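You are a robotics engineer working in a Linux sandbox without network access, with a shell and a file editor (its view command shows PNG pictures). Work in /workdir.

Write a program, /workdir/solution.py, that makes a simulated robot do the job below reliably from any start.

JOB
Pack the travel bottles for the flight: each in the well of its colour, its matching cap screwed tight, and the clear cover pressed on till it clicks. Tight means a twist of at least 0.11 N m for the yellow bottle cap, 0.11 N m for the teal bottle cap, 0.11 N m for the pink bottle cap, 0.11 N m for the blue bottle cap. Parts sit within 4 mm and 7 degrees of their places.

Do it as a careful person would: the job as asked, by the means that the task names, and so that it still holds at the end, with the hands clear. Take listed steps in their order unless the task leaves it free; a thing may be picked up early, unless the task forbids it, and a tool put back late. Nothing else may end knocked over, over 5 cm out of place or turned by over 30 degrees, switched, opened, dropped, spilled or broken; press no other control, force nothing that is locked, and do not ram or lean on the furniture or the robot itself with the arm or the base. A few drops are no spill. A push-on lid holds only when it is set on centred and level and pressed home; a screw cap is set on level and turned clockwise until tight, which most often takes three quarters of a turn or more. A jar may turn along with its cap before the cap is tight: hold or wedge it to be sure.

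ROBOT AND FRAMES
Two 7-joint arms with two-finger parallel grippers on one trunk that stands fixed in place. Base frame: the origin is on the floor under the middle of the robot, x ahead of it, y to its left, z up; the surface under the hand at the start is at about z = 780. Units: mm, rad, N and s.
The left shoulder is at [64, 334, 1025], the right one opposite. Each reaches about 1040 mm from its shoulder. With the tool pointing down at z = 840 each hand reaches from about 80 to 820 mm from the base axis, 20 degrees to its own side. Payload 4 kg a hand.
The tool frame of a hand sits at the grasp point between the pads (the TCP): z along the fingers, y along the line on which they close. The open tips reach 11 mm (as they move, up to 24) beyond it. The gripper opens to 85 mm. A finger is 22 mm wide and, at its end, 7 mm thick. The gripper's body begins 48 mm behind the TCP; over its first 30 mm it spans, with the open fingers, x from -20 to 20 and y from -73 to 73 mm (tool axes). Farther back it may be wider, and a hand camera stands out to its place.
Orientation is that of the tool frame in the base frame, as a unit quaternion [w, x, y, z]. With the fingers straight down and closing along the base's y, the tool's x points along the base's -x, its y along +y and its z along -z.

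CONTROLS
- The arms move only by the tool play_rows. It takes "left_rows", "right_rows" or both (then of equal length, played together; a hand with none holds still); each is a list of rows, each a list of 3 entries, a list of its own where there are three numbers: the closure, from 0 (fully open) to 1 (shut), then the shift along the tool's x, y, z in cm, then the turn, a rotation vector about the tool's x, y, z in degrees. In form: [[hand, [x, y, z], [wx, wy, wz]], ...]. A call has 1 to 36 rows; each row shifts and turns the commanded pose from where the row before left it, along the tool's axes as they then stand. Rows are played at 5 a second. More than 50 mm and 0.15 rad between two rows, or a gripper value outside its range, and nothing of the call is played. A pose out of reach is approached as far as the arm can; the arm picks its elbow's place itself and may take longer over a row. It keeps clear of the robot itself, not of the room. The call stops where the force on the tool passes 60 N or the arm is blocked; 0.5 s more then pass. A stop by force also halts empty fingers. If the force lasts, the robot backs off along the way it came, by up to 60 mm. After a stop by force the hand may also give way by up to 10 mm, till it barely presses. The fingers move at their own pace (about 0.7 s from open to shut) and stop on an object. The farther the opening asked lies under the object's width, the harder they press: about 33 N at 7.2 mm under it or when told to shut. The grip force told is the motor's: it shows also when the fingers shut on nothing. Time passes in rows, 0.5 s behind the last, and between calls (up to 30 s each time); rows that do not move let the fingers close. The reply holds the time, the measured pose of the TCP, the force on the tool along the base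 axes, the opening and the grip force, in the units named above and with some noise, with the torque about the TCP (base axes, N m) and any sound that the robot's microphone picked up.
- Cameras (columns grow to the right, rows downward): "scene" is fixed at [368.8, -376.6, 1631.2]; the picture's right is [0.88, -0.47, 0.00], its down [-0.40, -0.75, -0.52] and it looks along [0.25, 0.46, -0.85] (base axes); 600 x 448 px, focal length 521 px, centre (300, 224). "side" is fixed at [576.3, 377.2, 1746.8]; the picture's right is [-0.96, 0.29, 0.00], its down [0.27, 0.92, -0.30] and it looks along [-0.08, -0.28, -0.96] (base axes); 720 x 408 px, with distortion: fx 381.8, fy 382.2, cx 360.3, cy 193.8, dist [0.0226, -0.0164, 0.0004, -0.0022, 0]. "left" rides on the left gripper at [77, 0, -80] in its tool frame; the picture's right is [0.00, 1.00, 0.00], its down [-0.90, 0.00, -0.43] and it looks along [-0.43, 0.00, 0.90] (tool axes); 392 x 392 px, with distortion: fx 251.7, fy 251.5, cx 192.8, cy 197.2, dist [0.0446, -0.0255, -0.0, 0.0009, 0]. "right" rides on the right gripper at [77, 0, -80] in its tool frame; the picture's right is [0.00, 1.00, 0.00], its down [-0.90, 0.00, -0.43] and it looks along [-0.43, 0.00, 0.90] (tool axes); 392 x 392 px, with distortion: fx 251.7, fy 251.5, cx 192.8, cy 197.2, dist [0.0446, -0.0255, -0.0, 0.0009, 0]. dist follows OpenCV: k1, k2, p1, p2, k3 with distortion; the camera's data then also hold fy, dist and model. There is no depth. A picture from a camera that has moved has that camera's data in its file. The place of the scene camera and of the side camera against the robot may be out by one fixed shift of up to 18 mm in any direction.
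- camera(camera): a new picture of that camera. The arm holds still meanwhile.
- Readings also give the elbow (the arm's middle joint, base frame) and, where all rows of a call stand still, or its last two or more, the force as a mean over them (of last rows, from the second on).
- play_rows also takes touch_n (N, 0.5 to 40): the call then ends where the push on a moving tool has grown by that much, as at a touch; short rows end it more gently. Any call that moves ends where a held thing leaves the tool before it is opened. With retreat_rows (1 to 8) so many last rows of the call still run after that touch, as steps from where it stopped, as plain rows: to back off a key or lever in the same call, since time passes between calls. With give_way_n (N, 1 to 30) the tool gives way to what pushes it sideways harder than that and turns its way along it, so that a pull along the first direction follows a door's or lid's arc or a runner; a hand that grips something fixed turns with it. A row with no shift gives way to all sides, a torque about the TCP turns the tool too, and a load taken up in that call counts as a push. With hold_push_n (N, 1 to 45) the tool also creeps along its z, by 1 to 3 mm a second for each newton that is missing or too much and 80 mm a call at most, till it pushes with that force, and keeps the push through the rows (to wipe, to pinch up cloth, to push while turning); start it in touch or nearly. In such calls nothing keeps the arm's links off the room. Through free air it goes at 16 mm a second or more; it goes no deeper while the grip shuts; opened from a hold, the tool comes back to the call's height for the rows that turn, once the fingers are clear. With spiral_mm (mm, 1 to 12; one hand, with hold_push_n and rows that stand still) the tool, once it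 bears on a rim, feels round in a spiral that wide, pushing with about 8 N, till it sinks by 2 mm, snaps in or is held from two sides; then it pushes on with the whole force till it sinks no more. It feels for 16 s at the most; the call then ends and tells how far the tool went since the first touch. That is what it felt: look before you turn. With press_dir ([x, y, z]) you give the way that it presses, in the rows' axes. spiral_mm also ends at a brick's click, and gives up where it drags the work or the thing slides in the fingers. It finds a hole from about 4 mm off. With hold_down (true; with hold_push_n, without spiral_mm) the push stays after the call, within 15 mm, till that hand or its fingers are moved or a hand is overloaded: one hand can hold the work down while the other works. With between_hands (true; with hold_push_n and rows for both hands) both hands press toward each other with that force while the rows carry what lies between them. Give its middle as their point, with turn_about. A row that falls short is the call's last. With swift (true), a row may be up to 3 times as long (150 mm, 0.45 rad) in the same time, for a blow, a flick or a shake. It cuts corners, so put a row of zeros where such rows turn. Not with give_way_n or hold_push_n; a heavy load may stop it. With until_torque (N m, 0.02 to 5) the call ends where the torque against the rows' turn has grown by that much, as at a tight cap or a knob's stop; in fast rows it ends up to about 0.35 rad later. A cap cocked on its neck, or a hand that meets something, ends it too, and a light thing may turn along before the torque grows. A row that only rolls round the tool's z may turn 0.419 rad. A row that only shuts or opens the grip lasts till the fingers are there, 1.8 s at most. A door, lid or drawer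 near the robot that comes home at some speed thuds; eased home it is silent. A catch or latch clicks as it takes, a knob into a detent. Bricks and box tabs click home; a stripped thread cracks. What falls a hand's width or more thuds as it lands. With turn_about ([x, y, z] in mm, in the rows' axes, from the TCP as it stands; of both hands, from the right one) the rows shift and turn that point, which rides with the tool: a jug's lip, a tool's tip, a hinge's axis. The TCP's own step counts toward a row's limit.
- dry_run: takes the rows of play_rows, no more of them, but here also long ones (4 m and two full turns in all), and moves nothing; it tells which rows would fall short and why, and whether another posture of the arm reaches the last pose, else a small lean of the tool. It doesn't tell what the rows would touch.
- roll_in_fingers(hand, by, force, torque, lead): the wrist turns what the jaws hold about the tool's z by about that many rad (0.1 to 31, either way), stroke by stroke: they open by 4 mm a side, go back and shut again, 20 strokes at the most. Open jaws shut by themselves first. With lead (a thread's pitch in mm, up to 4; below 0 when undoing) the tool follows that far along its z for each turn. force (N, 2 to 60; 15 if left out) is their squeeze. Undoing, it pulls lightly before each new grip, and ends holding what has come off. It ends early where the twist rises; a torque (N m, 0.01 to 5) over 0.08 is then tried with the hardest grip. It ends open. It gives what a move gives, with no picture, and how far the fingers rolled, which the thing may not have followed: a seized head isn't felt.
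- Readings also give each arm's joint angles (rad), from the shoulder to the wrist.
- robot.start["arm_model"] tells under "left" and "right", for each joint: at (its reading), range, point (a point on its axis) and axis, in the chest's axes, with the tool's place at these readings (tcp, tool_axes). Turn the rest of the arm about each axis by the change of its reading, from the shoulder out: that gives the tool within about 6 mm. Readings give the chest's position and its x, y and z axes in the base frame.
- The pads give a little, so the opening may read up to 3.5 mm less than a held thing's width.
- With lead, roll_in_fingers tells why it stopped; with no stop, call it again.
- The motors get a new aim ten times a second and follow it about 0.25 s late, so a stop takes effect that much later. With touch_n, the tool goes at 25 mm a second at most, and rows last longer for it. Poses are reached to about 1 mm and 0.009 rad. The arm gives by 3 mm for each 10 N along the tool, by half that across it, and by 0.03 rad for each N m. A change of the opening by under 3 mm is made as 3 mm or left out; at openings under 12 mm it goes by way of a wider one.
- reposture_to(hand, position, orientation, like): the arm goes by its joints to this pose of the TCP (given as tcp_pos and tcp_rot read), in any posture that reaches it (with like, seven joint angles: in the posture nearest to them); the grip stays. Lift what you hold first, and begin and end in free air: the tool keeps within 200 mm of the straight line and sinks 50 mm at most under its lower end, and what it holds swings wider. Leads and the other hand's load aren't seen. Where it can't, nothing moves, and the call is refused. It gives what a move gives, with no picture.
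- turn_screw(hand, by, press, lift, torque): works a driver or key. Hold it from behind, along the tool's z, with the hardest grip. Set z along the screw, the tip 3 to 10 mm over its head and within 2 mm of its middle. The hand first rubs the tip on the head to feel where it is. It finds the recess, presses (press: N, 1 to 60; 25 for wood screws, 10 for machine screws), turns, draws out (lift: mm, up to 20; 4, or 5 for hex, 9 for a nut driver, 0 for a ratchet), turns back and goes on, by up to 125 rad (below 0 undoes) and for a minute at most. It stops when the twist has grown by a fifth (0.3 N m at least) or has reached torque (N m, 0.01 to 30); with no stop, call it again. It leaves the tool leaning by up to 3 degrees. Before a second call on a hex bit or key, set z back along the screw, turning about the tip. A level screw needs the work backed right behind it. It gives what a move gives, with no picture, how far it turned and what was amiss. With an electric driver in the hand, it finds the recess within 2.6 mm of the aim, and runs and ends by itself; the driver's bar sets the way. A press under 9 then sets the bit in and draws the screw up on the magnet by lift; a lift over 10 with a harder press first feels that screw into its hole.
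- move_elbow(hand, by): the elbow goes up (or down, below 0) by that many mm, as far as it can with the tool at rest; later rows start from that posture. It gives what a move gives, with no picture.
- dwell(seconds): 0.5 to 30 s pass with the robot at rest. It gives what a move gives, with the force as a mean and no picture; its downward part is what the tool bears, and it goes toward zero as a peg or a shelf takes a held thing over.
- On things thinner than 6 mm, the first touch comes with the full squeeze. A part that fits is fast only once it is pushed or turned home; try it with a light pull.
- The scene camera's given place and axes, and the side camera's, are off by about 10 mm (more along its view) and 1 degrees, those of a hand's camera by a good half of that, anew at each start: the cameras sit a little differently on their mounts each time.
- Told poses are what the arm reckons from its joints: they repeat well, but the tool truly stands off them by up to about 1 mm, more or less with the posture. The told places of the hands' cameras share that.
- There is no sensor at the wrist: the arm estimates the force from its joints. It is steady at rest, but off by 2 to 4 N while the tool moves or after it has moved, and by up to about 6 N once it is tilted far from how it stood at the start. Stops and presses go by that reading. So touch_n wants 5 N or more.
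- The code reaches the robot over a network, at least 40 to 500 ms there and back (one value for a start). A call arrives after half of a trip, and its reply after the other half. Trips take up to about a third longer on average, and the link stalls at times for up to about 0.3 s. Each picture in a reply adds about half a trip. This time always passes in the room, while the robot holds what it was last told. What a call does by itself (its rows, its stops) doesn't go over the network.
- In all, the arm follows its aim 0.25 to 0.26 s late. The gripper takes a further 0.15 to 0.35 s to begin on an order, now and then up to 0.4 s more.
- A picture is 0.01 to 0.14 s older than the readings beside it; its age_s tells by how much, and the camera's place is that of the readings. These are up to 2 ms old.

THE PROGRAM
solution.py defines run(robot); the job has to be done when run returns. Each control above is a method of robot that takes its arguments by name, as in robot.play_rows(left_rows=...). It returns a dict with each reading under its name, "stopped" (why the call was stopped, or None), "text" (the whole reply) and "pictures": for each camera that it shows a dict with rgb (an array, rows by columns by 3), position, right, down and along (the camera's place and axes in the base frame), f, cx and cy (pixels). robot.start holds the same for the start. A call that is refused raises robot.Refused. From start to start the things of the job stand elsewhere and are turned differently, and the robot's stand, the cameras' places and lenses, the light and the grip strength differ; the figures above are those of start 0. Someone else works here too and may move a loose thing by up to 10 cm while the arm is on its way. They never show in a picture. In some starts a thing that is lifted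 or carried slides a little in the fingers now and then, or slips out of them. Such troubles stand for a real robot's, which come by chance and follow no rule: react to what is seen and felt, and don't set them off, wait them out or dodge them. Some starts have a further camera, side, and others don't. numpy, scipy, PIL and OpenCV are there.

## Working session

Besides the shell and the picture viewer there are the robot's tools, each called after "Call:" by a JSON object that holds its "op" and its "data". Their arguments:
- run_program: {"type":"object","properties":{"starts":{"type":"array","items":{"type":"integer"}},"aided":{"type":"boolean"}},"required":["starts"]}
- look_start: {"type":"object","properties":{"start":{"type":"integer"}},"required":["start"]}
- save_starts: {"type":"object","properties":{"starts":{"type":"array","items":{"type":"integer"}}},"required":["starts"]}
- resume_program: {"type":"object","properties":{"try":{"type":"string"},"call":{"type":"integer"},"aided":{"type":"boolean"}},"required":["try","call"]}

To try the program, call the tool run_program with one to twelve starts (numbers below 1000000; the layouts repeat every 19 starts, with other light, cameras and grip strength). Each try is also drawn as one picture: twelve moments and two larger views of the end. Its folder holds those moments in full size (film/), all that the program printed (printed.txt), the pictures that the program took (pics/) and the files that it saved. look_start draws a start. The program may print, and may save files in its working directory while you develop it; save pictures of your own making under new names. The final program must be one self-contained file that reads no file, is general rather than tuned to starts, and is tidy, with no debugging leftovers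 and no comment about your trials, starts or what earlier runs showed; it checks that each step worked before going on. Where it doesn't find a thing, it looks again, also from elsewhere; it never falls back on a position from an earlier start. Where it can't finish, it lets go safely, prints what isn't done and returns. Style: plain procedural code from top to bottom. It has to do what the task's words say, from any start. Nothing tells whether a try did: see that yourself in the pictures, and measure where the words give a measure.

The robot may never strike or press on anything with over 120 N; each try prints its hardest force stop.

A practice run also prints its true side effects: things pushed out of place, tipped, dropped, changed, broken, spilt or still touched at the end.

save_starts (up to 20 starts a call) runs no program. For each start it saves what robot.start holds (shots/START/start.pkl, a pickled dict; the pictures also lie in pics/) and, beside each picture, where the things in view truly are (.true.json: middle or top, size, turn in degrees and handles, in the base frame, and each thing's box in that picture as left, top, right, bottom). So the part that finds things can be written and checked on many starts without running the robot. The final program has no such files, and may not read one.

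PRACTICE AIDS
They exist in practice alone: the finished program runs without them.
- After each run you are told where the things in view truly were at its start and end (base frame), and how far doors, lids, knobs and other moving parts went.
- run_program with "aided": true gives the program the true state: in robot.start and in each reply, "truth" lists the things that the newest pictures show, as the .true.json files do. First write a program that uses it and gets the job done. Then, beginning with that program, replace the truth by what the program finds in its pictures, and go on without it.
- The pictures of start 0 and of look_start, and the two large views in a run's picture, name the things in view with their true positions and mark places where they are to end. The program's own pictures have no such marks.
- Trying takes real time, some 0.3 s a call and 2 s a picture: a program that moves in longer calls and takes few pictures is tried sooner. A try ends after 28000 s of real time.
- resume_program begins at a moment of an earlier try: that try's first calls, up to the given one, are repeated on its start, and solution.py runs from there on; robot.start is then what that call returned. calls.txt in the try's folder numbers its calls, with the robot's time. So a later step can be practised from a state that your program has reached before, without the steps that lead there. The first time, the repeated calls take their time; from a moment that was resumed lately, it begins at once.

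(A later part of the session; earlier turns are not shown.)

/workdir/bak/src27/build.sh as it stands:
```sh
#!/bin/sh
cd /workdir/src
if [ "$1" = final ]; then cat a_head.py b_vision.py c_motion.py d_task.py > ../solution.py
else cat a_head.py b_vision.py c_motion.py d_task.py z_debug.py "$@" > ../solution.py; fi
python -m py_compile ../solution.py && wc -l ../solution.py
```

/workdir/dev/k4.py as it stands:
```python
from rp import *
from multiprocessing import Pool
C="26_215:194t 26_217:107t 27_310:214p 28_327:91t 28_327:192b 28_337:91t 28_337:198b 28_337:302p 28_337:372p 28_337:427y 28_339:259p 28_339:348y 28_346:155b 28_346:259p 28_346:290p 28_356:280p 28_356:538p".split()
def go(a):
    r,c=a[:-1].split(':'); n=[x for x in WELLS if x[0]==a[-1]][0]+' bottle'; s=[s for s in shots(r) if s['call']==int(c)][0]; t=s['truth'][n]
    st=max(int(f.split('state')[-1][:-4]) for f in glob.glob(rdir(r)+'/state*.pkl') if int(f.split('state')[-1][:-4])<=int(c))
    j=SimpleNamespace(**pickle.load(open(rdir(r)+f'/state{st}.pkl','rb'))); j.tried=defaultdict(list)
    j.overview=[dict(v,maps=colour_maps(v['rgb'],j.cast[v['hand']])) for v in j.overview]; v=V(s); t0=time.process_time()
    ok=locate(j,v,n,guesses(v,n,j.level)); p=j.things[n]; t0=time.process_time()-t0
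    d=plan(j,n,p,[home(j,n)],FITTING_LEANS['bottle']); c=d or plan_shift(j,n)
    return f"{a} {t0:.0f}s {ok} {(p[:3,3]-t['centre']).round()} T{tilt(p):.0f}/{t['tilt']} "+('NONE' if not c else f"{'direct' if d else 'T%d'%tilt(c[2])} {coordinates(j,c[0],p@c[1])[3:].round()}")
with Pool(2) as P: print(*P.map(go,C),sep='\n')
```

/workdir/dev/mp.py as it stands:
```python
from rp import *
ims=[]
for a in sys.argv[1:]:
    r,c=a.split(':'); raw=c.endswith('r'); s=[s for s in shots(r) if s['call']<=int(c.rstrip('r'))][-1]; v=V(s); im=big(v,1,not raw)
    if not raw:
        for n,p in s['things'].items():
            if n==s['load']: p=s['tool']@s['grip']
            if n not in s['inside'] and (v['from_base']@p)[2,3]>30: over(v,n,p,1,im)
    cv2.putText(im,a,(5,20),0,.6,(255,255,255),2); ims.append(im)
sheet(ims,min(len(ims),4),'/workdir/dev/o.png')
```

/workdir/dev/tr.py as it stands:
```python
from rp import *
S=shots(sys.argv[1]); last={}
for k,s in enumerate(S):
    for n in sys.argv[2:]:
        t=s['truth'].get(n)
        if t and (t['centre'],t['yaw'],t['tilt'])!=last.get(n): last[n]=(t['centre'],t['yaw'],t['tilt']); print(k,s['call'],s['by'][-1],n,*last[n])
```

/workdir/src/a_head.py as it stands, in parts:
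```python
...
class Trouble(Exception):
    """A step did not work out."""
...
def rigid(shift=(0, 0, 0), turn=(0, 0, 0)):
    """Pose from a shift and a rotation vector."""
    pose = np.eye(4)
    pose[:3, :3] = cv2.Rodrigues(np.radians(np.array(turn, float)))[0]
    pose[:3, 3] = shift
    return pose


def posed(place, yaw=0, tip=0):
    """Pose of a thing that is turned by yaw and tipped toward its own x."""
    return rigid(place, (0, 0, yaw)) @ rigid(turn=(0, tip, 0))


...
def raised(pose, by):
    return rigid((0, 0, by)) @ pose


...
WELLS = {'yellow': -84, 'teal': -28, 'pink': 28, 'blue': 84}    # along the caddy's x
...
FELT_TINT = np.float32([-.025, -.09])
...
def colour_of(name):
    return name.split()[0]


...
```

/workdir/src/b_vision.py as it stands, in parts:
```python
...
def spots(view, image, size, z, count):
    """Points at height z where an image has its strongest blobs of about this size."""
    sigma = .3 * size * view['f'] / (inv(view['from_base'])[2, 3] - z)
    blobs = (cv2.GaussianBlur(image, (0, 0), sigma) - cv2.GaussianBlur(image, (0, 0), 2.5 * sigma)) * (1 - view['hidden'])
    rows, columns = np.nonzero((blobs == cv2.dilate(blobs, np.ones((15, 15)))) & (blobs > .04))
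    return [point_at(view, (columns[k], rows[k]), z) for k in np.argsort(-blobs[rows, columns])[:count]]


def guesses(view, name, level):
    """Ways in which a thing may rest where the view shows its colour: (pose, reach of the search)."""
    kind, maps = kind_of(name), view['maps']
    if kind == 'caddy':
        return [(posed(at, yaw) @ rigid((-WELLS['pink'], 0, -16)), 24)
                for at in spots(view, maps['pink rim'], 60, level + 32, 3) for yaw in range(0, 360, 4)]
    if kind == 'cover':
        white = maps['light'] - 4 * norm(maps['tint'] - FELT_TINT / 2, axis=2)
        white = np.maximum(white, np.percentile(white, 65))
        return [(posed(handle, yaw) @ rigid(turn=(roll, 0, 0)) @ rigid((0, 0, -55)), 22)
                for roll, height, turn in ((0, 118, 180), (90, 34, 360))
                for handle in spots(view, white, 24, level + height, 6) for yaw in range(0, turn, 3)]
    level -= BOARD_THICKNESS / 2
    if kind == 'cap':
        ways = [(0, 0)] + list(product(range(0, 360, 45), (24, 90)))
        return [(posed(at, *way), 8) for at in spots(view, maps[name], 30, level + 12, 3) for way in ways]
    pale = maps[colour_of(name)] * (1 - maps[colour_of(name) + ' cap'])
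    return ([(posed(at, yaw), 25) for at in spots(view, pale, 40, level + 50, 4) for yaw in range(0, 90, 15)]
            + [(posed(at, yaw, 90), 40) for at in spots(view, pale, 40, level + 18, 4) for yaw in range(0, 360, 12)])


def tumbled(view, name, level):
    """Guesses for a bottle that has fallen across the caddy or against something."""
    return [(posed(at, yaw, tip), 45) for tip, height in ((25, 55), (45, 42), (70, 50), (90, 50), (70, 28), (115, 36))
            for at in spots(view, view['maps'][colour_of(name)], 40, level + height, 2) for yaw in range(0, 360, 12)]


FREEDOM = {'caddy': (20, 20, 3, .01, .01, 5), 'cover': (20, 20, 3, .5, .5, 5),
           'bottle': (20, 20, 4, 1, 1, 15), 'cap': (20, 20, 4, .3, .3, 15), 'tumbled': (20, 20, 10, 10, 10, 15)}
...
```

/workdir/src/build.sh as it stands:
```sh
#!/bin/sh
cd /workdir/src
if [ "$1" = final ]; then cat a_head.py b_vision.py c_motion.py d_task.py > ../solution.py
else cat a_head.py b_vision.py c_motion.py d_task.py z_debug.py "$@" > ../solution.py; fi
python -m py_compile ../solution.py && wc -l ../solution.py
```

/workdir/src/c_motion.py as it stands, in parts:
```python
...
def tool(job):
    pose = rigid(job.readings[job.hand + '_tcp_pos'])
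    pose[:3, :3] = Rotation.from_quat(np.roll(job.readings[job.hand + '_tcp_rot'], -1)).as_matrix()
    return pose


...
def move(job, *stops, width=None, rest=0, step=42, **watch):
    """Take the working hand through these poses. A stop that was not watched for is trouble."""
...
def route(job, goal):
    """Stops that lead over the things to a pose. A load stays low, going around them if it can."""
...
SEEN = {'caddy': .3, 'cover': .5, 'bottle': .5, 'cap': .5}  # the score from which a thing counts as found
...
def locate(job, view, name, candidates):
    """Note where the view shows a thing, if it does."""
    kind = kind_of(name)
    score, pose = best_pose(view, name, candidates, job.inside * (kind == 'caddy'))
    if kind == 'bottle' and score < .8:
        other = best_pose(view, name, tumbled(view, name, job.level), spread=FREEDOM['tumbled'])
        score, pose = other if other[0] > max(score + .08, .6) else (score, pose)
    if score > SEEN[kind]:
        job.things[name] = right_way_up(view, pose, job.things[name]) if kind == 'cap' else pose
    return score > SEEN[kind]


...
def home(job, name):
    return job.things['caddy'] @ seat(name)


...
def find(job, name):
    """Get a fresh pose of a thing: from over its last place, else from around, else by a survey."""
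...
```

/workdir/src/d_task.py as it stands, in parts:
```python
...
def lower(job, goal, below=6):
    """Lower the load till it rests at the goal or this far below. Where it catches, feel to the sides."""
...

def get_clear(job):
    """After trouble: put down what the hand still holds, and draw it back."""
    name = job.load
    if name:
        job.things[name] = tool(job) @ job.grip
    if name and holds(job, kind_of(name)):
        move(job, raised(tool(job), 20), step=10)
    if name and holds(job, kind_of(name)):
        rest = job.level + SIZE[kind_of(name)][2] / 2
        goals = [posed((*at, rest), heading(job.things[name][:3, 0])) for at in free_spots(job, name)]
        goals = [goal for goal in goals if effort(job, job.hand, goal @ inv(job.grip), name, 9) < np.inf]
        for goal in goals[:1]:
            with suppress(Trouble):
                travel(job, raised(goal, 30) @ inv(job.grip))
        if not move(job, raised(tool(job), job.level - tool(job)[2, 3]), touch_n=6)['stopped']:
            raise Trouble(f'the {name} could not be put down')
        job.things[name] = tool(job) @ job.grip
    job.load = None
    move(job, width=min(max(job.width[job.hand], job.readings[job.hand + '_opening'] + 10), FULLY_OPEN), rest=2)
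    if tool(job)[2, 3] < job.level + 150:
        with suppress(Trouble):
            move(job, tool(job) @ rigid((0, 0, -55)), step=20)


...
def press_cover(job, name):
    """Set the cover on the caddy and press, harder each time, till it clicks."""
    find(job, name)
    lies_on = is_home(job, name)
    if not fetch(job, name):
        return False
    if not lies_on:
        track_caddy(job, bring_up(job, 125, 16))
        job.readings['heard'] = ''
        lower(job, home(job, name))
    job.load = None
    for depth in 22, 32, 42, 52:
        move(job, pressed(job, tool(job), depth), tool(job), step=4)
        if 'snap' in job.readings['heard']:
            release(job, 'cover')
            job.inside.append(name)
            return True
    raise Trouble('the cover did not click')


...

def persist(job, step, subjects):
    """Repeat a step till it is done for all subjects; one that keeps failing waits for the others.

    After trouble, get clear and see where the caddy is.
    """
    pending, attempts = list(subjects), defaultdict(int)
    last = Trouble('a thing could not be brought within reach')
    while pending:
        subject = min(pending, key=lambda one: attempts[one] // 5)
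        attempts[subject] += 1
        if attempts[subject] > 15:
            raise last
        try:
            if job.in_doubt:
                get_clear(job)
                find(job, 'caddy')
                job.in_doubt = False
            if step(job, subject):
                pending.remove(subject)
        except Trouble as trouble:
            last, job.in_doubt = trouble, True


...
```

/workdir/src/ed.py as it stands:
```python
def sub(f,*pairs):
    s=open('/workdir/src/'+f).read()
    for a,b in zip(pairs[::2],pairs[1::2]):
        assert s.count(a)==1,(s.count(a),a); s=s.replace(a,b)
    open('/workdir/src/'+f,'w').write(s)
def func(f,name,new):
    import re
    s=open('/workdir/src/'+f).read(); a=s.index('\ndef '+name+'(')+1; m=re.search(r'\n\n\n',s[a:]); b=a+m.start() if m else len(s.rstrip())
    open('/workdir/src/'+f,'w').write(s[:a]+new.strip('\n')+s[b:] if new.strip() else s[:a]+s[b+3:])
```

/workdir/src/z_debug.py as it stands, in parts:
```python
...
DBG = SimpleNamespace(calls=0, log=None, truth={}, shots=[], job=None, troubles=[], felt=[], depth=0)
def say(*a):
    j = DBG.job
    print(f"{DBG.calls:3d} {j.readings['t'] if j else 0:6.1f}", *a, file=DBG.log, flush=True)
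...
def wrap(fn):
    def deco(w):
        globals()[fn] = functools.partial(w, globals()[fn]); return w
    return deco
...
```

Call:
{"op": "run_program", "data": {"starts": [327,337,339,345], "aided": true}}

```text
start 327: the program ran to its end; ended at 1237 s after 769 calls; force stops 0; side effects: none; picture: runs/030_start327/film.png
truly, at the start (base frame, mm): bottle caddy middle [605.0, -1.0, 805.0], turned -92.0 degrees; yellow travel bottle middle [653.0, -303.0, 834.0], turned -92.0 degrees; teal travel bottle middle [547.0, -208.0, 834.0], turned -92.0 degrees; pink travel bottle middle [543.0, -298.0, 834.0], turned -92.0 degrees; blue travel bottle middle [657.0, -213.0, 834.0], turned -92.0 degrees; yellow bottle cap middle [583.0, 413.0, 799.0], turned 84.0 degrees; teal bottle cap middle [549.0, 332.0, 799.0], turned -92.0 degrees; pink bottle cap middle [606.0, 260.0, 799.0], turned -92.0 degrees; blue bottle cap middle [531.0, 413.0, 799.0], turned -138.0 degrees; clear caddy cover middle [716.0, 275.0, 852.0], turned -92.0 degrees; grey felt board middle [635.0, -2.0, 784.0], turned -92.0 degrees
truly, at the end (base frame, mm): bottle caddy middle [605.0, -1.0, 805.0], turned -92.0 degrees; yellow travel bottle middle [609.0, 83.0, 842.0], turned -92.0 degrees; teal travel bottle middle [607.0, 26.0, 842.0], turned 88.0 degrees; pink travel bottle middle [605.0, -29.0, 842.0], turned 178.0 degrees; blue travel bottle middle [602.0, -84.0, 842.0], turned -92.0 degrees; yellow bottle cap middle [609.0, 83.0, 886.0], turned -96.0 degrees; teal bottle cap middle [607.0, 26.0, 886.0], turned -161.0 degrees; pink bottle cap middle [605.0, -29.0, 886.0], turned -156.0 degrees; blue bottle cap middle [602.0, -84.0, 886.0],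 turned -24.0 degrees; clear caddy cover middle [605.0, -1.0, 861.0], turned -93.0 degrees; left hasp middle [494.0, -740.0, 873.0], turned to 100.0 degrees (shut 0.0, open 100.0); iron heat dial middle [795.0, -535.0, 865.0], turned to 0.0 degrees (shut 0.0, open 270.0); iron middle [780.0, -535.0, 862.0], turned 0.0 degrees; silicone iron rest middle [780.0, -535.0, 783.0], turned 0.0 degrees
truly, parts that move: left hasp turns from 0 (shut) to 100 (open) degrees: 100 at the start, 100 to 100 on the way, 100 at the end; iron heat dial turns from 0 (shut) to 270 (open) degrees: 0 at the start, 0 to 0 on the way, 0 at the end
inside 9 calls 768 pics 142 cpu 106 ['395:hand met something on its way down', '479:teal cap does not go down to its place', '736:_rows was refused: row 2 steps farther t'] 13 []

start 337: the program ran to its end; ended at 1046 s after 707 calls; force stops 0; side effects: none; picture: runs/030_start337/film.png
truly, at the start (base frame, mm): bottle caddy middle [679.0, -58.0, 805.0], turned -90.0 degrees; yellow travel bottle middle [741.0, -357.0, 834.0], turned -90.0 degrees; teal travel bottle middle [630.0, -268.0, 834.0], turned -90.0 degrees; pink travel bottle middle [631.0, -358.0, 834.0], turned -90.0 degrees; blue travel bottle middle [740.0, -267.0, 834.0], turned -90.0 degrees; yellow bottle cap middle [608.0, 132.0, 799.0], turned -90.0 degrees; teal bottle cap middle [553.0, 341.0, 799.0], turned -99.0 degrees; pink bottle cap middle [667.0, 202.0, 799.0], turned -90.0 degrees; blue bottle cap middle [597.0, 202.0, 799.0], turned -90.0 degrees; clear caddy cover middle [777.0, 223.0, 852.0], turned -90.0 degrees; grey felt board middle [709.0, -58.0, 784.0], turned -90.0 degrees
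truly, at the end (base frame, mm): bottle caddy middle [678.0, -55.0, 805.0], turned -90.0 degrees; yellow travel bottle middle [678.0, 29.0, 842.0], turned -90.0 degrees; teal travel bottle middle [679.0, -26.0, 842.0], turned -179.0 degrees; pink travel bottle middle [679.0, -82.0, 842.0], turned -90.0 degrees; blue travel bottle middle [679.0, -140.0, 842.0], turned 1.0 degrees; yellow bottle cap middle [678.0, 29.0, 886.0], turned 175.0 degrees; teal bottle cap middle [679.0, -26.0, 886.0], turned 102.0 degrees; pink bottle cap middle [679.0, -82.0, 886.0], turned 50.0 degrees; blue bottle cap middle [679.0, -140.0, 886.0], turned -82.0 degrees; clear caddy cover middle [678.0, -55.0, 861.0], turned -89.0 degrees; iron heat dial middle [845.0, -585.0, 865.0], turned to 0.0 degrees (shut 0.0, open 270.0)
truly, parts that move: iron heat dial turns from 0 (shut) to 270 (open) degrees: 0 at the start, 0 to 0 on the way, 0 at the end; left hasp turns from 0 (shut) to 100 (open) degrees: 100 at the start, 100 to 100 on the way, 100 at the end
inside 9 calls 706 pics 132 cpu 103 ['671:_rows was refused: row 2 steps farther t'] 9 []

start 339: the program ran to its end; ended at 1743 s after 1188 calls; force stops 0; side effects: tb teal cap on the floor; picture: runs/030_start339/film.png
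truly, at the start (base frame, mm): bottle caddy middle [654.0, -7.0, 805.0], turned -91.0 degrees; yellow travel bottle middle [711.0, -308.0, 834.0], turned -91.0 degrees; teal travel bottle middle [602.0, -216.0, 834.0], turned -91.0 degrees; pink travel bottle middle [601.0, -306.0, 834.0], turned -91.0 degrees; blue travel bottle middle [712.0, -218.0, 834.0], turned -91.0 degrees; yellow bottle cap middle [586.0, 184.0, 799.0], turned -91.0 degrees; teal bottle cap middle [658.0, 406.0, 799.0], turned -23.0 degrees; pink bottle cap middle [647.0, 253.0, 799.0], turned -91.0 degrees; blue bottle cap middle [577.0, 254.0, 799.0], turned -91.0 degrees; clear caddy cover middle [757.0, 272.0, 852.0], turned -91.0 degrees; grey felt board middle [684.0, -7.0, 784.0], turned -91.0 degrees
truly, at the end (base frame, mm): bottle caddy middle [654.0, -7.0, 805.0], turned -90.0 degrees; yellow travel bottle middle [655.0, 77.0, 842.0], turned 0.0 degrees; teal travel bottle middle [656.0, 21.0, 842.0], turned -90.0 degrees; pink travel bottle middle [654.0, -35.0, 842.0], turned -1.0 degrees; blue travel bottle middle [654.0, -91.0, 842.0], turned 0.0 degrees; yellow bottle cap middle [655.0, 77.0, 886.0], turned 167.0 degrees; teal bottle cap middle [533.0, -210.0, 14.0], turned 138.0 degrees; pink bottle cap middle [654.0, -35.0, 886.0], turned 52.0 degrees; blue bottle cap middle [654.0, -91.0, 886.0], turned -41.0 degrees; clear caddy cover middle [654.0, -7.0, 862.0], turned -90.0 degrees; left hasp middle [544.0, -740.0, 873.0], turned to 100.0 degrees (shut 0.0, open 100.0); iron heat dial middle [845.0, -535.0, 865.0], turned to 0.0 degrees (shut 0.0, open 270.0); denim shorts middle [850.0, 641.0, 783.0], its own corners (two of the hem, then the upper outer ends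) [[560.0, 451.0, 782.0], [1140.0, 451.0, 782.0], [1038.0, 819.0, 783.0], [663.0, 819.0, 786.0]], the middle of its top edge [850.0, 819.0, 782.0], 100% lying open
truly, parts that move: left hasp turns from 0 (shut) to 100 (open) degrees: 100 at the start, 100 to 100 on the way, 100 at the end; iron heat dial turns from 0 (shut) to 270 (open) degrees: 0 at the start, 0 to 0 on the way, 0 at the end
aborted
inside 7 calls 1188 pics 252 cpu 155 ['80:ped in row 10 (right hand): the held thi', '157:teal bottle does not show where it shoul', '352:hand met something on its way down', '413:ped in row 4 (right hand): the held thin', '599:ped in row 16 (left hand): the held thin', '620:ped in row 8 (left hand): the held thing', '665:ped in row 22 (left hand): the held thin', '895:ped in row 9 (left hand): the held thing', '962:caddy is not to be seen', '1006:caddy is not to be seen'] 25 []

start 345: the program ran to its end; ended at 1334 s after 792 calls; force stops 0; side effects: none; picture: runs/030_start345/film.png
truly, at the start (base frame, mm): bottle caddy middle [695.0, -110.0, 805.0], turned -90.0 degrees; yellow travel bottle middle [755.0, -410.0, 834.0], turned -90.0 degrees; teal travel bottle middle [645.0, -320.0, 834.0], turned -90.0 degrees; pink travel bottle middle [492.0, -379.0, 798.0], turned -20.0 degrees; blue travel bottle middle [755.0, -320.0, 834.0], turned -90.0 degrees; yellow bottle cap middle [550.0, 141.0, 795.0], turned 179.0 degrees; teal bottle cap middle [625.0, 220.0, 799.0], turned -90.0 degrees; pink bottle cap middle [597.0, 309.0, 799.0], turned 112.0 degrees; blue bottle cap middle [547.0, 211.0, 795.0], turned -89.0 degrees; clear caddy cover middle [795.0, 170.0, 852.0], turned -90.0 degrees; grey felt board middle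 [725.0, -110.0, 784.0], turned -90.0 degrees
truly, at the end (base frame, mm): bottle caddy middle [695.0, -110.0, 805.0], turned -90.0 degrees; yellow travel bottle middle [696.0, -26.0, 842.0], turned 90.0 degrees; teal travel bottle middle [696.0, -82.0, 842.0], turned -90.0 degrees; pink travel bottle middle [696.0, -137.0, 842.0], turned -90.0 degrees; blue travel bottle middle [696.0, -194.0, 842.0], turned 90.0 degrees; yellow bottle cap middle [696.0, -26.0, 886.0], turned 143.0 degrees; teal bottle cap middle [696.0, -82.0, 886.0], turned 41.0 degrees; pink bottle cap middle [696.0, -137.0, 886.0], turned -92.0 degrees; blue bottle cap middle [696.0, -194.0, 886.0], turned -155.0 degrees; clear caddy cover middle [695.0, -110.0, 861.0], turned -90.0 degrees; left hasp middle [544.0, -840.0, 873.0], turned to 100.0 degrees (shut 0.0, open 100.0)
truly, parts that move: left hasp turns from 0 (shut) to 100 (open) degrees: 100 at the start, 100 to 100 on the way, 100 at the end; iron heat dial turns from 0 (shut) to 270 (open) degrees: 0 at the start, 0 to 0 on the way, 0 at the end
inside 9 calls 791 pics 145 cpu 123 ['505:hand met something on its way down', '756:_rows was refused: row 2 steps farther t'] 12 []
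```

```bash
cd /workdir/dev && ./lg 30_339 886 925 | cut -c1-110 | head -12; ./lg 30_339 560 700 | grep -E "STEP|TROUBLE|DROP" | cut -c1-40 | tr '\n' ';'; echo; for c in 599 620 665; do ./lg 30_339 $((c-5)) $c a | grep -E "follow|^$((c-3)) |^$c \." | cut -c1-125; done; ./lg 30_327 732 737 | cut -c1-100; python mp.py 30_339:925r 30_339:1000r 30_339:610 30_327:478
```

```text
886 see cover 0.85 [758. 271.9 853.3] tilt 0.4 yaw 89.4 ERR [1. -0.1 1.3] T0 y-91.0
886 plan cover 1 0.0s ('left', ([755.4, 271.8, 915.7, -0.7, -19.6, 0.1]), ([652.2, -7.7, 923. , -0.3, -20. , 0
890 follow cover 0.73 [-0.3 -0. 0.5] [757.7 271.9 853.7] tilt 0.4 yaw 89.5 ERR [0.7 -0.1 1.7] T0 y-91.0
895 TROUBLE STOP 9
900 see caddy 0.64 [655.4 -7.6 805.3] tilt 0.0 yaw -90.3 ERR [1.4 0.4 0.3] T0 y-90.0
900 STEP cover
903 see cover 0.77 [597. 270.8 853.1] tilt 0.1 yaw 90.3 ERR [1. -0.2 1.1] T0 y-90.0
906 see cover 0.83 [597.4 271. 853.4] tilt 0.3 yaw 90.2 ERR [1.4 -0. 1.4] T0 y-90.0
906 plan cover 1 0.0s ('left', ([594.6, 270.8, 915.8, 0.2, -19.7, 0.2]), ([652.4, -7.5, 923.3, -0.3, -20. , 0.
910 follow cover 0.74 [-1.8 -0.4 0.1] [597.2 270.6 853.4] tilt 0.4 yaw 90.2 ERR [1.2 -0.4 1.4] T0 y-90.0
916 grip cover shift [-0.9 -0. 1.3] turn [-0. 0.1 0.1] 0.70 [529.2 -6.8 927.6] tilt 0.1 yaw -90.5 ERR [1.2 0.2
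916 follow caddy 0.59 [-0.2 -0.3 -0. ] [655.3 -7.8 805.3] tilt 0.0 yaw -90.2 ERR [1.3 0.2 0.3] T0 y-90.0
566 STEP yellow cap;586 STEP teal cap;599 TROUBLE STOP 16;605 STEP teal cap;620 TROUBLE STOP 8;626 STEP teal cap;642 DROP teal cap 0.44 [650.6 21.5 932.5;648 STEP teal cap;665 TROUBLE STOP 22;671 STEP teal cap;671 STEP pink cap;685 DROP pink cap 0.33 [653.9 -35.1 934.;691 STEP pink cap;
594 follow teal cap 1.00 [1. 0.8 -0.2] [658.9 405.9 799. ] tilt 0.1 yaw -0.8 ERR [0.9 -0.1 -0. ] T0 y-23.0
596 . l 2 [656.4 405.5 816.8 29.3 -10.2 -0.2] w 28.7 F [-2. 1.3 0.2] Mz 0.05 
599 . l 20 [582. 38.4 842.5 -0.2 -9.9 0.5] w 14.7 F [-1.2 -0.1 0.1] Mz -0.03 STOP 16
615 follow teal cap 1.00 [0. -0. -1.2] [581.4 143.5 799.7] tilt 0.2 yaw -3.7 ERR [1.4 -0.5 0.7] T0 y-46.0
617 . l 2 [578.7 143.5 817. -4. -9.8 -0.3] w 28.7 F [0.6 0.4 -1.4] Mz -0.04 
620 . l 9 [580.9 20. 904.5 -0.2 -10.2 0.1] w 14.7 F [-1.9 1. -2. ] Mz -0.06 STOP 8
660 follow teal cap 1.00 [-0.4 -0.9 0.4] [599.2 11. 800.5] tilt 180.0 yaw -1.3 ERR [16.2 -9. -114.5] T0 y-28.0
662 . l 2 [587.9 11.8 813.8 -1.3 -45.2 0. ] w 28.7 F [-1.5 3.2 1.9] Mz -0.36 
665 . l 23 [560. 41.7 848.4 89.3 45.3 -0.2] w 15.0 F [1.3 1.5 -2.7] Mz -0.22 STOP 22
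736 grip cover shift [-0.5 0.6 1.3] turn [-0.1 -0.1 -0. ] 0.76 [479.7 3.9 875.6] tilt 0.3 yaw -92.6 
736 follow caddy 0.58 [0.5 -0.5 0. ] [605.2 -1.5 804.5] tilt 0.0 yaw -92.3 ERR [0.2 -0.5 -0.5] T0 y-
736 TROUBLE play_rows was refused: row 2 steps farther than a row can; nothing moved
```

View /workdir/dev/o.png

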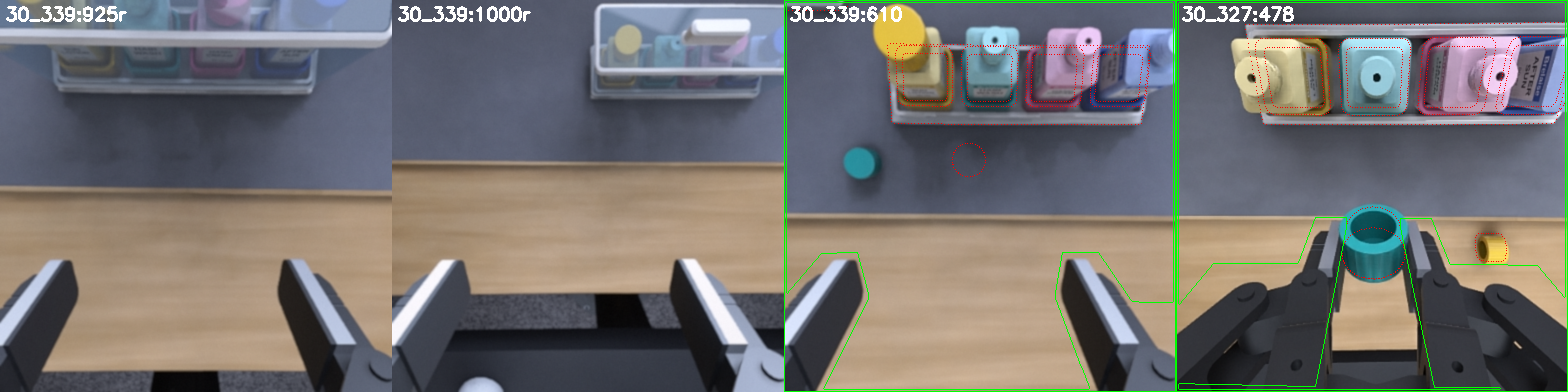

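```bash
cd /workdir/src && python - <<'E'
from ed import *
sub('b_vision.py',"'caddy': (20, 20, 3, .01, .01, 5)","'caddy': (20, 20, .3, .01, .01, 5)")
sub('d_task.py','''        job.readings['heard'] = ''
        lower(job, home(job, name))''','''        job.readings['heard'] = ''
        lower(job, raised(home(job, name), 2))''',
'''def persist(job, step, subjects):
    """Repeat a step till it is done for all subjects; one that keeps failing waits for the others.

    After trouble, get clear and see where the caddy is.
    """
''','''def recover(job, subject):
    """After trouble: get clear and see where the caddy is, unless the cover has come to veil it."""
    get_clear(job)
    if subject == 'cover':
        find(job, 'cover')
    if subject != 'cover' or norm((job.things['cover'] - job.things['caddy'])[:2, 3]) > 100:
        find(job, 'caddy')
    job.in_doubt = False


def persist(job, step, subjects):
    """Repeat a step till it is done for all subjects; one that keeps failing waits for the others."""
''','''                get_clear(job)
                find(job, 'caddy')
                job.in_doubt = False
''','''                recover(job, subject)
''')
E
cat > t_cover.py <<'E'
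MAX_TROUBLES = 9
DBG.n = 0; DBG.rng = None
@wrap('lower')
def _(f, job, goal, *a):
    if DBG.rng is None: DBG.rng = np.random.default_rng(int(job.robot.start['pictures']['left']['rgb'].sum()))
    if not a and job.load == 'cover' and DBG.n < 4:
        DBG.n += 1
        stops = route(job, goal @ inv(job.grip))[:-1]
        s = DBG.rng.uniform(.45, 1); mid = stops[-1].copy(); mid[:2, 3] += (1 - s) * (stops[0] - stops[-1])[:2, 3]
        move(job, raised(stops[0], (mid - stops[0])[2, 3]), mid); move(job, width=80, rest=3)
        say('DROP', job.load, f'{s:.2f}', tool(job)[:3, 3]); DBG.troubles.append('D'); raise Trouble('within reach')
    return f(job, goal, *a)
def screw_cap(job, name): job.inside.append(name); return True
E
./build.sh t_cover.py
```

```text
1241 ../solution.py
```

Call:
{"op": "run_program", "data": {"starts": [327,337,358,365], "aided": true}}

```text
start 327: the program ran to its end; ended at 402 s after 253 calls; force stops 0; side effects: none; picture: runs/031_start327/film.png
truly, at the start (base frame, mm): bottle caddy middle [605.0, -1.0, 805.0], turned -92.0 degrees; yellow travel bottle middle [653.0, -303.0, 834.0], turned -92.0 degrees; teal travel bottle middle [547.0, -208.0, 834.0], turned -92.0 degrees; pink travel bottle middle [543.0, -298.0, 834.0], turned -92.0 degrees; blue travel bottle middle [657.0, -213.0, 834.0], turned -92.0 degrees; yellow bottle cap middle [583.0, 413.0, 799.0], turned 84.0 degrees; teal bottle cap middle [549.0, 332.0, 799.0], turned -92.0 degrees; pink bottle cap middle [606.0, 260.0, 799.0], turned -92.0 degrees; blue bottle cap middle [531.0, 413.0, 799.0], turned -138.0 degrees; clear caddy cover middle [716.0, 275.0, 852.0], turned -92.0 degrees; grey felt board middle [635.0, -2.0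, 784.0], turned -92.0 degrees
truly, at the end (base frame, mm): bottle caddy middle [605.0, -1.0, 805.0], turned -92.0 degrees; yellow travel bottle middle [609.0, 82.0, 842.0], turned -2.0 degrees; teal travel bottle middle [607.0, 28.0, 842.0], turned -92.0 degrees; pink travel bottle middle [605.0, -29.0, 842.0], turned -2.0 degrees; blue travel bottle middle [603.0, -84.0, 842.0], turned -92.0 degrees; yellow bottle cap middle [609.0, 82.0, 886.0], turned 69.0 degrees; teal bottle cap middle [607.0, 28.0, 886.0], turned -94.0 degrees; pink bottle cap middle [605.0, -29.0, 886.0], turned -48.0 degrees; blue bottle cap middle [603.0, -84.0, 886.0], turned -156.0 degrees; clear caddy cover middle [605.0, -1.0, 861.0], turned -92.0 degrees; left hasp middle [494.0, -740.0, 873.0], turned to 100.0 degrees (shut 0.0, open 100.0); iron heat dial middle [795.0, -535.0, 865.0], turned to 0.0 degrees (shut 0.0, open 270.0); iron middle [780.0, -535.0, 862.0], turned 0.0 degrees; silicone iron rest middle [780.0, -535.0, 783.0], turned 0.0 degrees
truly, parts that move: left hasp turns from 0 (shut) to 100 (open) degrees: 100 at the start, 100 to 100 on the way, 100 at the end; iron heat dial turns from 0 (shut) to 270 (open) degrees: 0 at the start, 0 to 0 on the way, 0 at the end
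inside 9 calls 253 pics 54 cpu 56 [] 1 []

start 337: the program ran to its end; ended at 565 s after 359 calls; force stops 0; side effects: tb cover was dropped, not set down; picture: runs/031_start337/film.png
truly, at the start (base frame, mm): bottle caddy middle [679.0, -58.0, 805.0], turned -90.0 degrees; yellow travel bottle middle [741.0, -357.0, 834.0], turned -90.0 degrees; teal travel bottle middle [630.0, -268.0, 834.0], turned -90.0 degrees; pink travel bottle middle [631.0, -358.0, 834.0], turned -90.0 degrees; blue travel bottle middle [740.0, -267.0, 834.0], turned -90.0 degrees; yellow bottle cap middle [608.0, 132.0, 799.0], turned -90.0 degrees; teal bottle cap middle [553.0, 341.0, 799.0], turned -99.0 degrees; pink bottle cap middle [667.0, 202.0, 799.0], turned -90.0 degrees; blue bottle cap middle [597.0, 202.0, 799.0], turned -90.0 degrees; clear caddy cover middle [777.0, 223.0, 852.0], turned -90.0 degrees; grey felt board middle [709.0, -58.0, 784.0], turned -90.0 degrees
truly, at the end (base frame, mm): bottle caddy middle [680.0, -57.0, 805.0], turned -90.0 degrees; yellow travel bottle middle [681.0, 25.0, 842.0], turned 0.0 degrees; teal travel bottle middle [680.0, -30.0, 842.0], turned -90.0 degrees; pink travel bottle middle [681.0, -85.0, 842.0], turned 0.0 degrees; blue travel bottle middle [681.0, -141.0, 842.0], turned -90.0 degrees; yellow bottle cap middle [681.0, 25.0, 886.0], turned -76.0 degrees; teal bottle cap middle [680.0, -30.0, 886.0], turned -100.0 degrees; pink bottle cap middle [681.0, -85.0, 886.0], turned -101.0 degrees; blue bottle cap middle [681.0, -141.0, 886.0], turned -134.0 degrees; clear caddy cover middle [680.0, -57.0, 861.0], turned -90.0 degrees; iron heat dial middle [845.0, -585.0, 865.0], turned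 to 0.0 degrees (shut 0.0, open 270.0)
truly, parts that move: iron heat dial turns from 0 (shut) to 270 (open) degrees: 0 at the start, 0 to 0 on the way, 0 at the end
inside 9 calls 359 pics 75 cpu 92 ['309:hand met something on its way down'] 5 ['119bottle']

start 358: the program ran to its end; ended at 639 s after 422 calls; force stops 0; side effects: none; picture: runs/031_start358/film.png
truly, at the start (base frame, mm): bottle caddy middle [654.0, -7.0, 805.0], turned -91.0 degrees; yellow travel bottle middle [711.0, -308.0, 834.0], turned -91.0 degrees; teal travel bottle middle [602.0, -216.0, 834.0], turned -91.0 degrees; pink travel bottle middle [601.0, -306.0, 834.0], turned -91.0 degrees; blue travel bottle middle [712.0, -218.0, 834.0], turned -91.0 degrees; yellow bottle cap middle [586.0, 184.0, 799.0], turned -91.0 degrees; teal bottle cap middle [658.0, 406.0, 799.0], turned -23.0 degrees; pink bottle cap middle [647.0, 253.0, 799.0], turned -91.0 degrees; blue bottle cap middle [577.0, 254.0, 799.0], turned -91.0 degrees; clear caddy cover middle [757.0, 272.0, 852.0], turned -91.0 degrees; grey felt board middle [684.0, -7.0, 784.0], turned -91.0 degrees
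truly, at the end (base frame, mm): bottle caddy middle [655.0, -10.0, 805.0], turned -90.0 degrees; yellow travel bottle middle [656.0, 75.0, 842.0], turned 0.0 degrees; teal travel bottle middle [655.0, 18.0, 842.0], turned -92.0 degrees; pink travel bottle middle [656.0, -38.0, 842.0], turned 0.0 degrees; blue travel bottle middle [656.0, -94.0, 842.0], turned -90.0 degrees; yellow bottle cap middle [656.0, 75.0, 886.0], turned -73.0 degrees; teal bottle cap middle [655.0, 18.0, 886.0], turned -51.0 degrees; pink bottle cap middle [656.0, -38.0, 886.0], turned -41.0 degrees; blue bottle cap middle [656.0, -94.0, 886.0], turned -30.0 degrees; clear caddy cover middle [561.0, -1.0, 830.0], turned -90.0 degrees; grey felt board middle [684.0, -7.0, 784.0], turned -91.0 degrees
truly, parts that move: iron heat dial turns from 0 (shut) to 270 (open) degrees: 0 at the start, 0 to 0 on the way, 0 at the end
aborted
inside 8 calls 422 pics 96 cpu 144 ['118:ped in row 21 (right hand): the held thi', '283:cover is not to be seen from close by'] 9 []

start 365: the program ran to its end; ended at 1129 s after 597 calls; force stops 0; side effects: none; picture: runs/031_start365/film.png
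truly, at the start (base frame, mm): bottle caddy middle [605.0, -1.0, 805.0], turned -92.0 degrees; yellow travel bottle middle [653.0, -303.0, 834.0], turned -92.0 degrees; teal travel bottle middle [547.0, -208.0, 834.0], turned -92.0 degrees; pink travel bottle middle [543.0, -298.0, 834.0], turned -92.0 degrees; blue travel bottle middle [657.0, -213.0, 834.0], turned -92.0 degrees; yellow bottle cap middle [583.0, 413.0, 799.0], turned 84.0 degrees; teal bottle cap middle [549.0, 332.0, 799.0], turned -92.0 degrees; pink bottle cap middle [606.0, 260.0, 799.0], turned -92.0 degrees; blue bottle cap middle [531.0, 413.0, 799.0], turned -138.0 degrees; clear caddy cover middle [716.0, 275.0, 852.0], turned -92.0 degrees; grey felt board middle [635.0, -2.0, 784.0], turned -92.0 degrees
truly, at the end (base frame, mm): bottle caddy middle [605.0, -1.0, 805.0], turned -92.0 degrees; yellow travel bottle middle [610.0, 84.0, 842.0], turned -3.0 degrees; teal travel bottle middle [608.0, 27.0, 842.0], turned -92.0 degrees; pink travel bottle middle [605.0, -28.0, 842.0], turned -2.0 degrees; blue travel bottle middle [602.0, -84.0, 842.0], turned -92.0 degrees; yellow bottle cap middle [610.0, 84.0, 886.0], turned 67.0 degrees; teal bottle cap middle [608.0, 27.0, 886.0], turned -93.0 degrees; pink bottle cap middle [605.0, -28.0, 886.0], turned -48.0 degrees; blue bottle cap middle [602.0, -84.0, 886.0], turned -153.0 degrees; clear caddy cover middle [463.0, -2.0, 826.0], turned -118.0 degrees; left hasp middle [494.0, -740.0, 873.0], turned to 100.0 degrees (shut 0.0, open 100.0); iron heat dial middle [795.0, -535.0, 865.0], turned to 0.0 degrees (shut 0.0, open 270.0); iron middle [780.0, -535.0, 862.0], turned 0.0 degrees; silicone iron rest middle [780.0, -535.0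, 783.0], turned 0.0 degrees; grey felt board middle [635.0, -2.0, 784.0], turned -92.0 degrees
truly, parts that move: left hasp turns from 0 (shut) to 100 (open) degrees: 100 at the start, 100 to 100 on the way, 100 at the end; iron heat dial turns from 0 (shut) to 270 (open) degrees: 0 at the start, 0 to 0 on the way, 0 at the end
aborted
inside 8 calls 597 pics 155 cpu 269 ['277:cover is not to be seen'] 9 []
```

```bash
cd /workdir/dev && for r in 327 337 358 365; do grep DROP ../runs/031_start$r/log.txt | awk '{printf "D%s:%s ",$1,$5}'; python tr.py 31_$r cover | cut -d' ' -f2,4- | tail -n +3 | sed 's/\.0//g' | tr '\n' ';' | cut -c1-400; echo; done; ./lg 31_358 262 300 | grep -E "see|TROU" | cut -c1-100 | head -6; ./lg 31_337 300 316 | cut -c1-110; python mp.py 31_358:283r 31_358:280 31_365:240r 31_337:304
```

```text
D233:0.93 237 cover [605, -1, 862] -92 0;

D239:0.95 D260:0.65 D287:0.77 D337:0.90 243 cover [678, -64, 866] -90 3;258 cover [554, -58, 875] -90 0;264 cover [554, -47, 823] -94 90;285 cover [556, -58, 877] 90 2;291 cover [548, -76, 823] 82 90;316 cover [564, -81, 823] 82 90;335 cover [554, -58, 875] -90 2;341 cover [680, -58, 862] -90 0;

D276:0.68 280 cover [561, -1, 830] -90 102;

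D233:0.69 237 cover [463, -2, 826] -118 100;

264 see cover 0.76 [757.8 271.9 852.8] tilt 0.1 yaw 89.3 ERR [0.8 -0.1 0.8] T0 y-91.0
280 see cover 0.51 [552. -0.4 818.8] tilt 89.2 yaw -89.8 ERR [-9. 0.6 -11.2] T102 y-90.0
283 see cover 0.39 [555.9 3. 834.4] tilt 90.4 yaw -89.8 ERR [-5.1 4. 4.4] T102 y-90.0
283 TROUBLE the cover is not to be seen from close by
287 see cover 0.42 [555.9 -5.5 834.7] tilt 90.5 yaw -89.8 ERR [-5.1 -4.5 4.7] T102 y-90.0
296 see cover 0.37 [555.9 -1.3 834.5] tilt 90.4 yaw -89.8 ERR [-5.1 -0.3 4.5] T102 y-90.0
302 see cover 0.70 [546.7 -73.7 828.9] tilt 91.2 yaw -97.6 ERR [-1.3 2.3 5.9] T90 y82.0
302 plan cover 1 0.0s ('left', ([486.6, -65.7, 833.9, -187.6, 47.2, -0.1]), ([672.2, -56.9, 920.3, 0.3, -44. ,
308 follow cover 0.59 [15.8 -10.5 -2.9] [597.1 -93. 820.1] tilt 90.9 yaw -100.9 ERR [49.1 -17. -2.9] T90 y82.0
309 TROUBLE the hand met something on its way down
316 see cover 0.67 [563.1 -78.3 828.8] tilt 90.6 yaw -98.4 ERR [-0.9 2.7 5.8] T90 y82.0
```

View /workdir/dev/o.png

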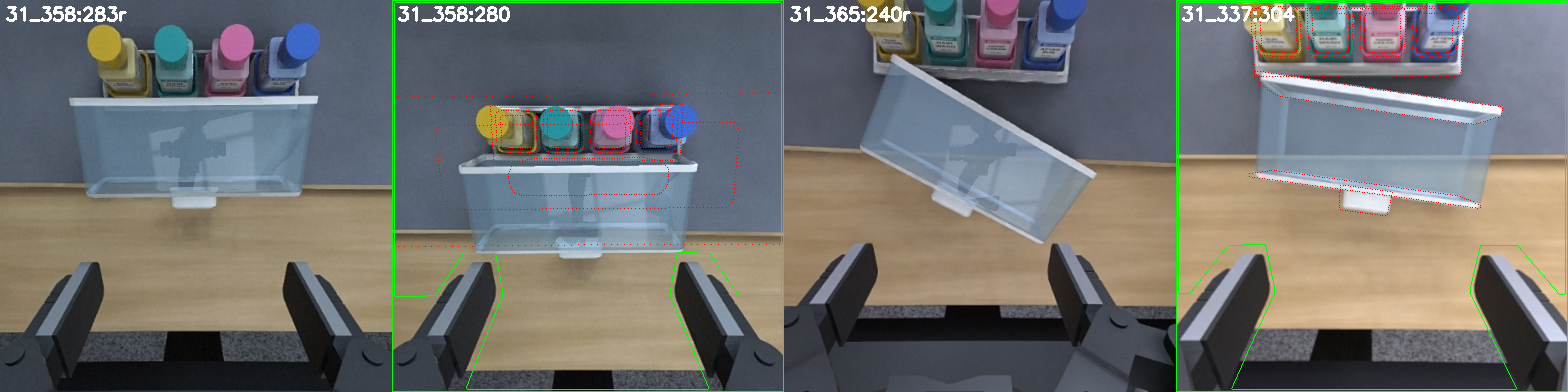

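```bash
cd /workdir/src && python - <<'E'
from ed import *
sub('b_vision.py','''def guesses(view, name, level):''','''def covers(view, level, roll, height):
    """Guesses for the cover, rolled this far, with its white handle at this height."""
    white = view['maps']['light'] - 4 * norm(view['maps']['tint'] - FELT_TINT / 2, axis=2)
    return [(posed(handle, yaw) @ rigid(turn=(roll, 0, 0)) @ rigid((0, 0, -55)), 22)
            for handle in spots(view, np.maximum(white, np.percentile(white, 65)), 24, level + height, 6)
            for yaw in range(0, 360 if roll else 180, 3)]


def guesses(view, name, level):''',
'''        white = maps['light'] - 4 * norm(maps['tint'] - FELT_TINT / 2, axis=2)
        white = np.maximum(white, np.percentile(white, 65))
        return [(posed(handle, yaw) @ rigid(turn=(roll, 0, 0)) @ rigid((0, 0, -55)), 22)
                for roll, height, turn in ((0, 118, 180), (90, 34, 360))
                for handle in spots(view, white, 24, level + height, 6) for yaw in range(0, turn, 3)]
''','''        return covers(view, level, 0, 118) + covers(view, level, 90, 34)
''')
func('b_vision.py','tumbled','''def tumbled(view, name, level):
    """Guesses for the cover or a bottle that has fallen across the caddy or against something."""
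    if name == 'cover':
        return covers(view, level, 12, 122) + covers(view, level, 101, 23)
    return [(posed(at, yaw, tip), 45) for tip, height in ((25, 55), (45, 42), (70, 50), (90, 50), (70, 28), (115, 36))
            for at in spots(view, view['maps'][colour_of(name)], 40, level + height, 2) for yaw in range(0, 360, 12)]
''')
sub('c_motion.py','''    if kind == 'bottle' and score < .8:''','''    if score < {'bottle': .8, 'cover': .65}.get(kind, 0):''',
"other[0] > max(score + .08, .6)","other[0] > max(score, SEEN[kind]) + .08")
E
cd ../dev && python - <<'E' | sed -E 's/ +/ /g'
s=open('k4.py').read()
import re
s=re.sub(r'C=".*"','C="31_358:280c 31_358:283c 31_358:287c 31_358:296c 31_365:237c 31_365:240c 31_337:302c 31_337:264c 31_337:243c 31_337:291c"',s)
s=s.replace("n=[x for x in WELLS if x[0]==a[-1]][0]+' bottle'","n='cover'").replace("FITTING_LEANS['bottle']","FITTING_LEANS['cover']")
open('k5.py','w').write(s)
E
python k5.py | sed -E 's/ +/ /g'
```

```text
31_358:280c 6s True [ 0. -0. 4.] T101/102 T0 [ 0. -56. -0.]
31_358:283c 7s True [1. 1. 8.] T103/102 T90 [ 0. -33. -0.]
31_358:287c 6s True [0. 1. 8.] T103/102 T90 [ 0. -33. -0.]
31_358:296c 6s True [ 0. -0. 8.] T102/102 T90 [ 0. -32. 0.]
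31_365:237c 6s False [254. 278. 27.] T0/100 direct [ -2. -20. -0.]
31_365:240c 6s True [-1. -2. 8.] T100/100 T90 [-29. -10. 2.]
31_337:302c 3s True [-1. 2. 5.] T91/90 direct [-188. 47. -0.]
31_337:264c 6s True [0. 2. 4.] T90/90 direct [-184. 46. 0.]
31_337:243c 3s True [ 0. -0. -1.] T1/3 direct [ -0. -20. 1.]
31_337:291c 2s True [ 1. -1. 3.] T90/90 direct [-188. 46. -0.]
```

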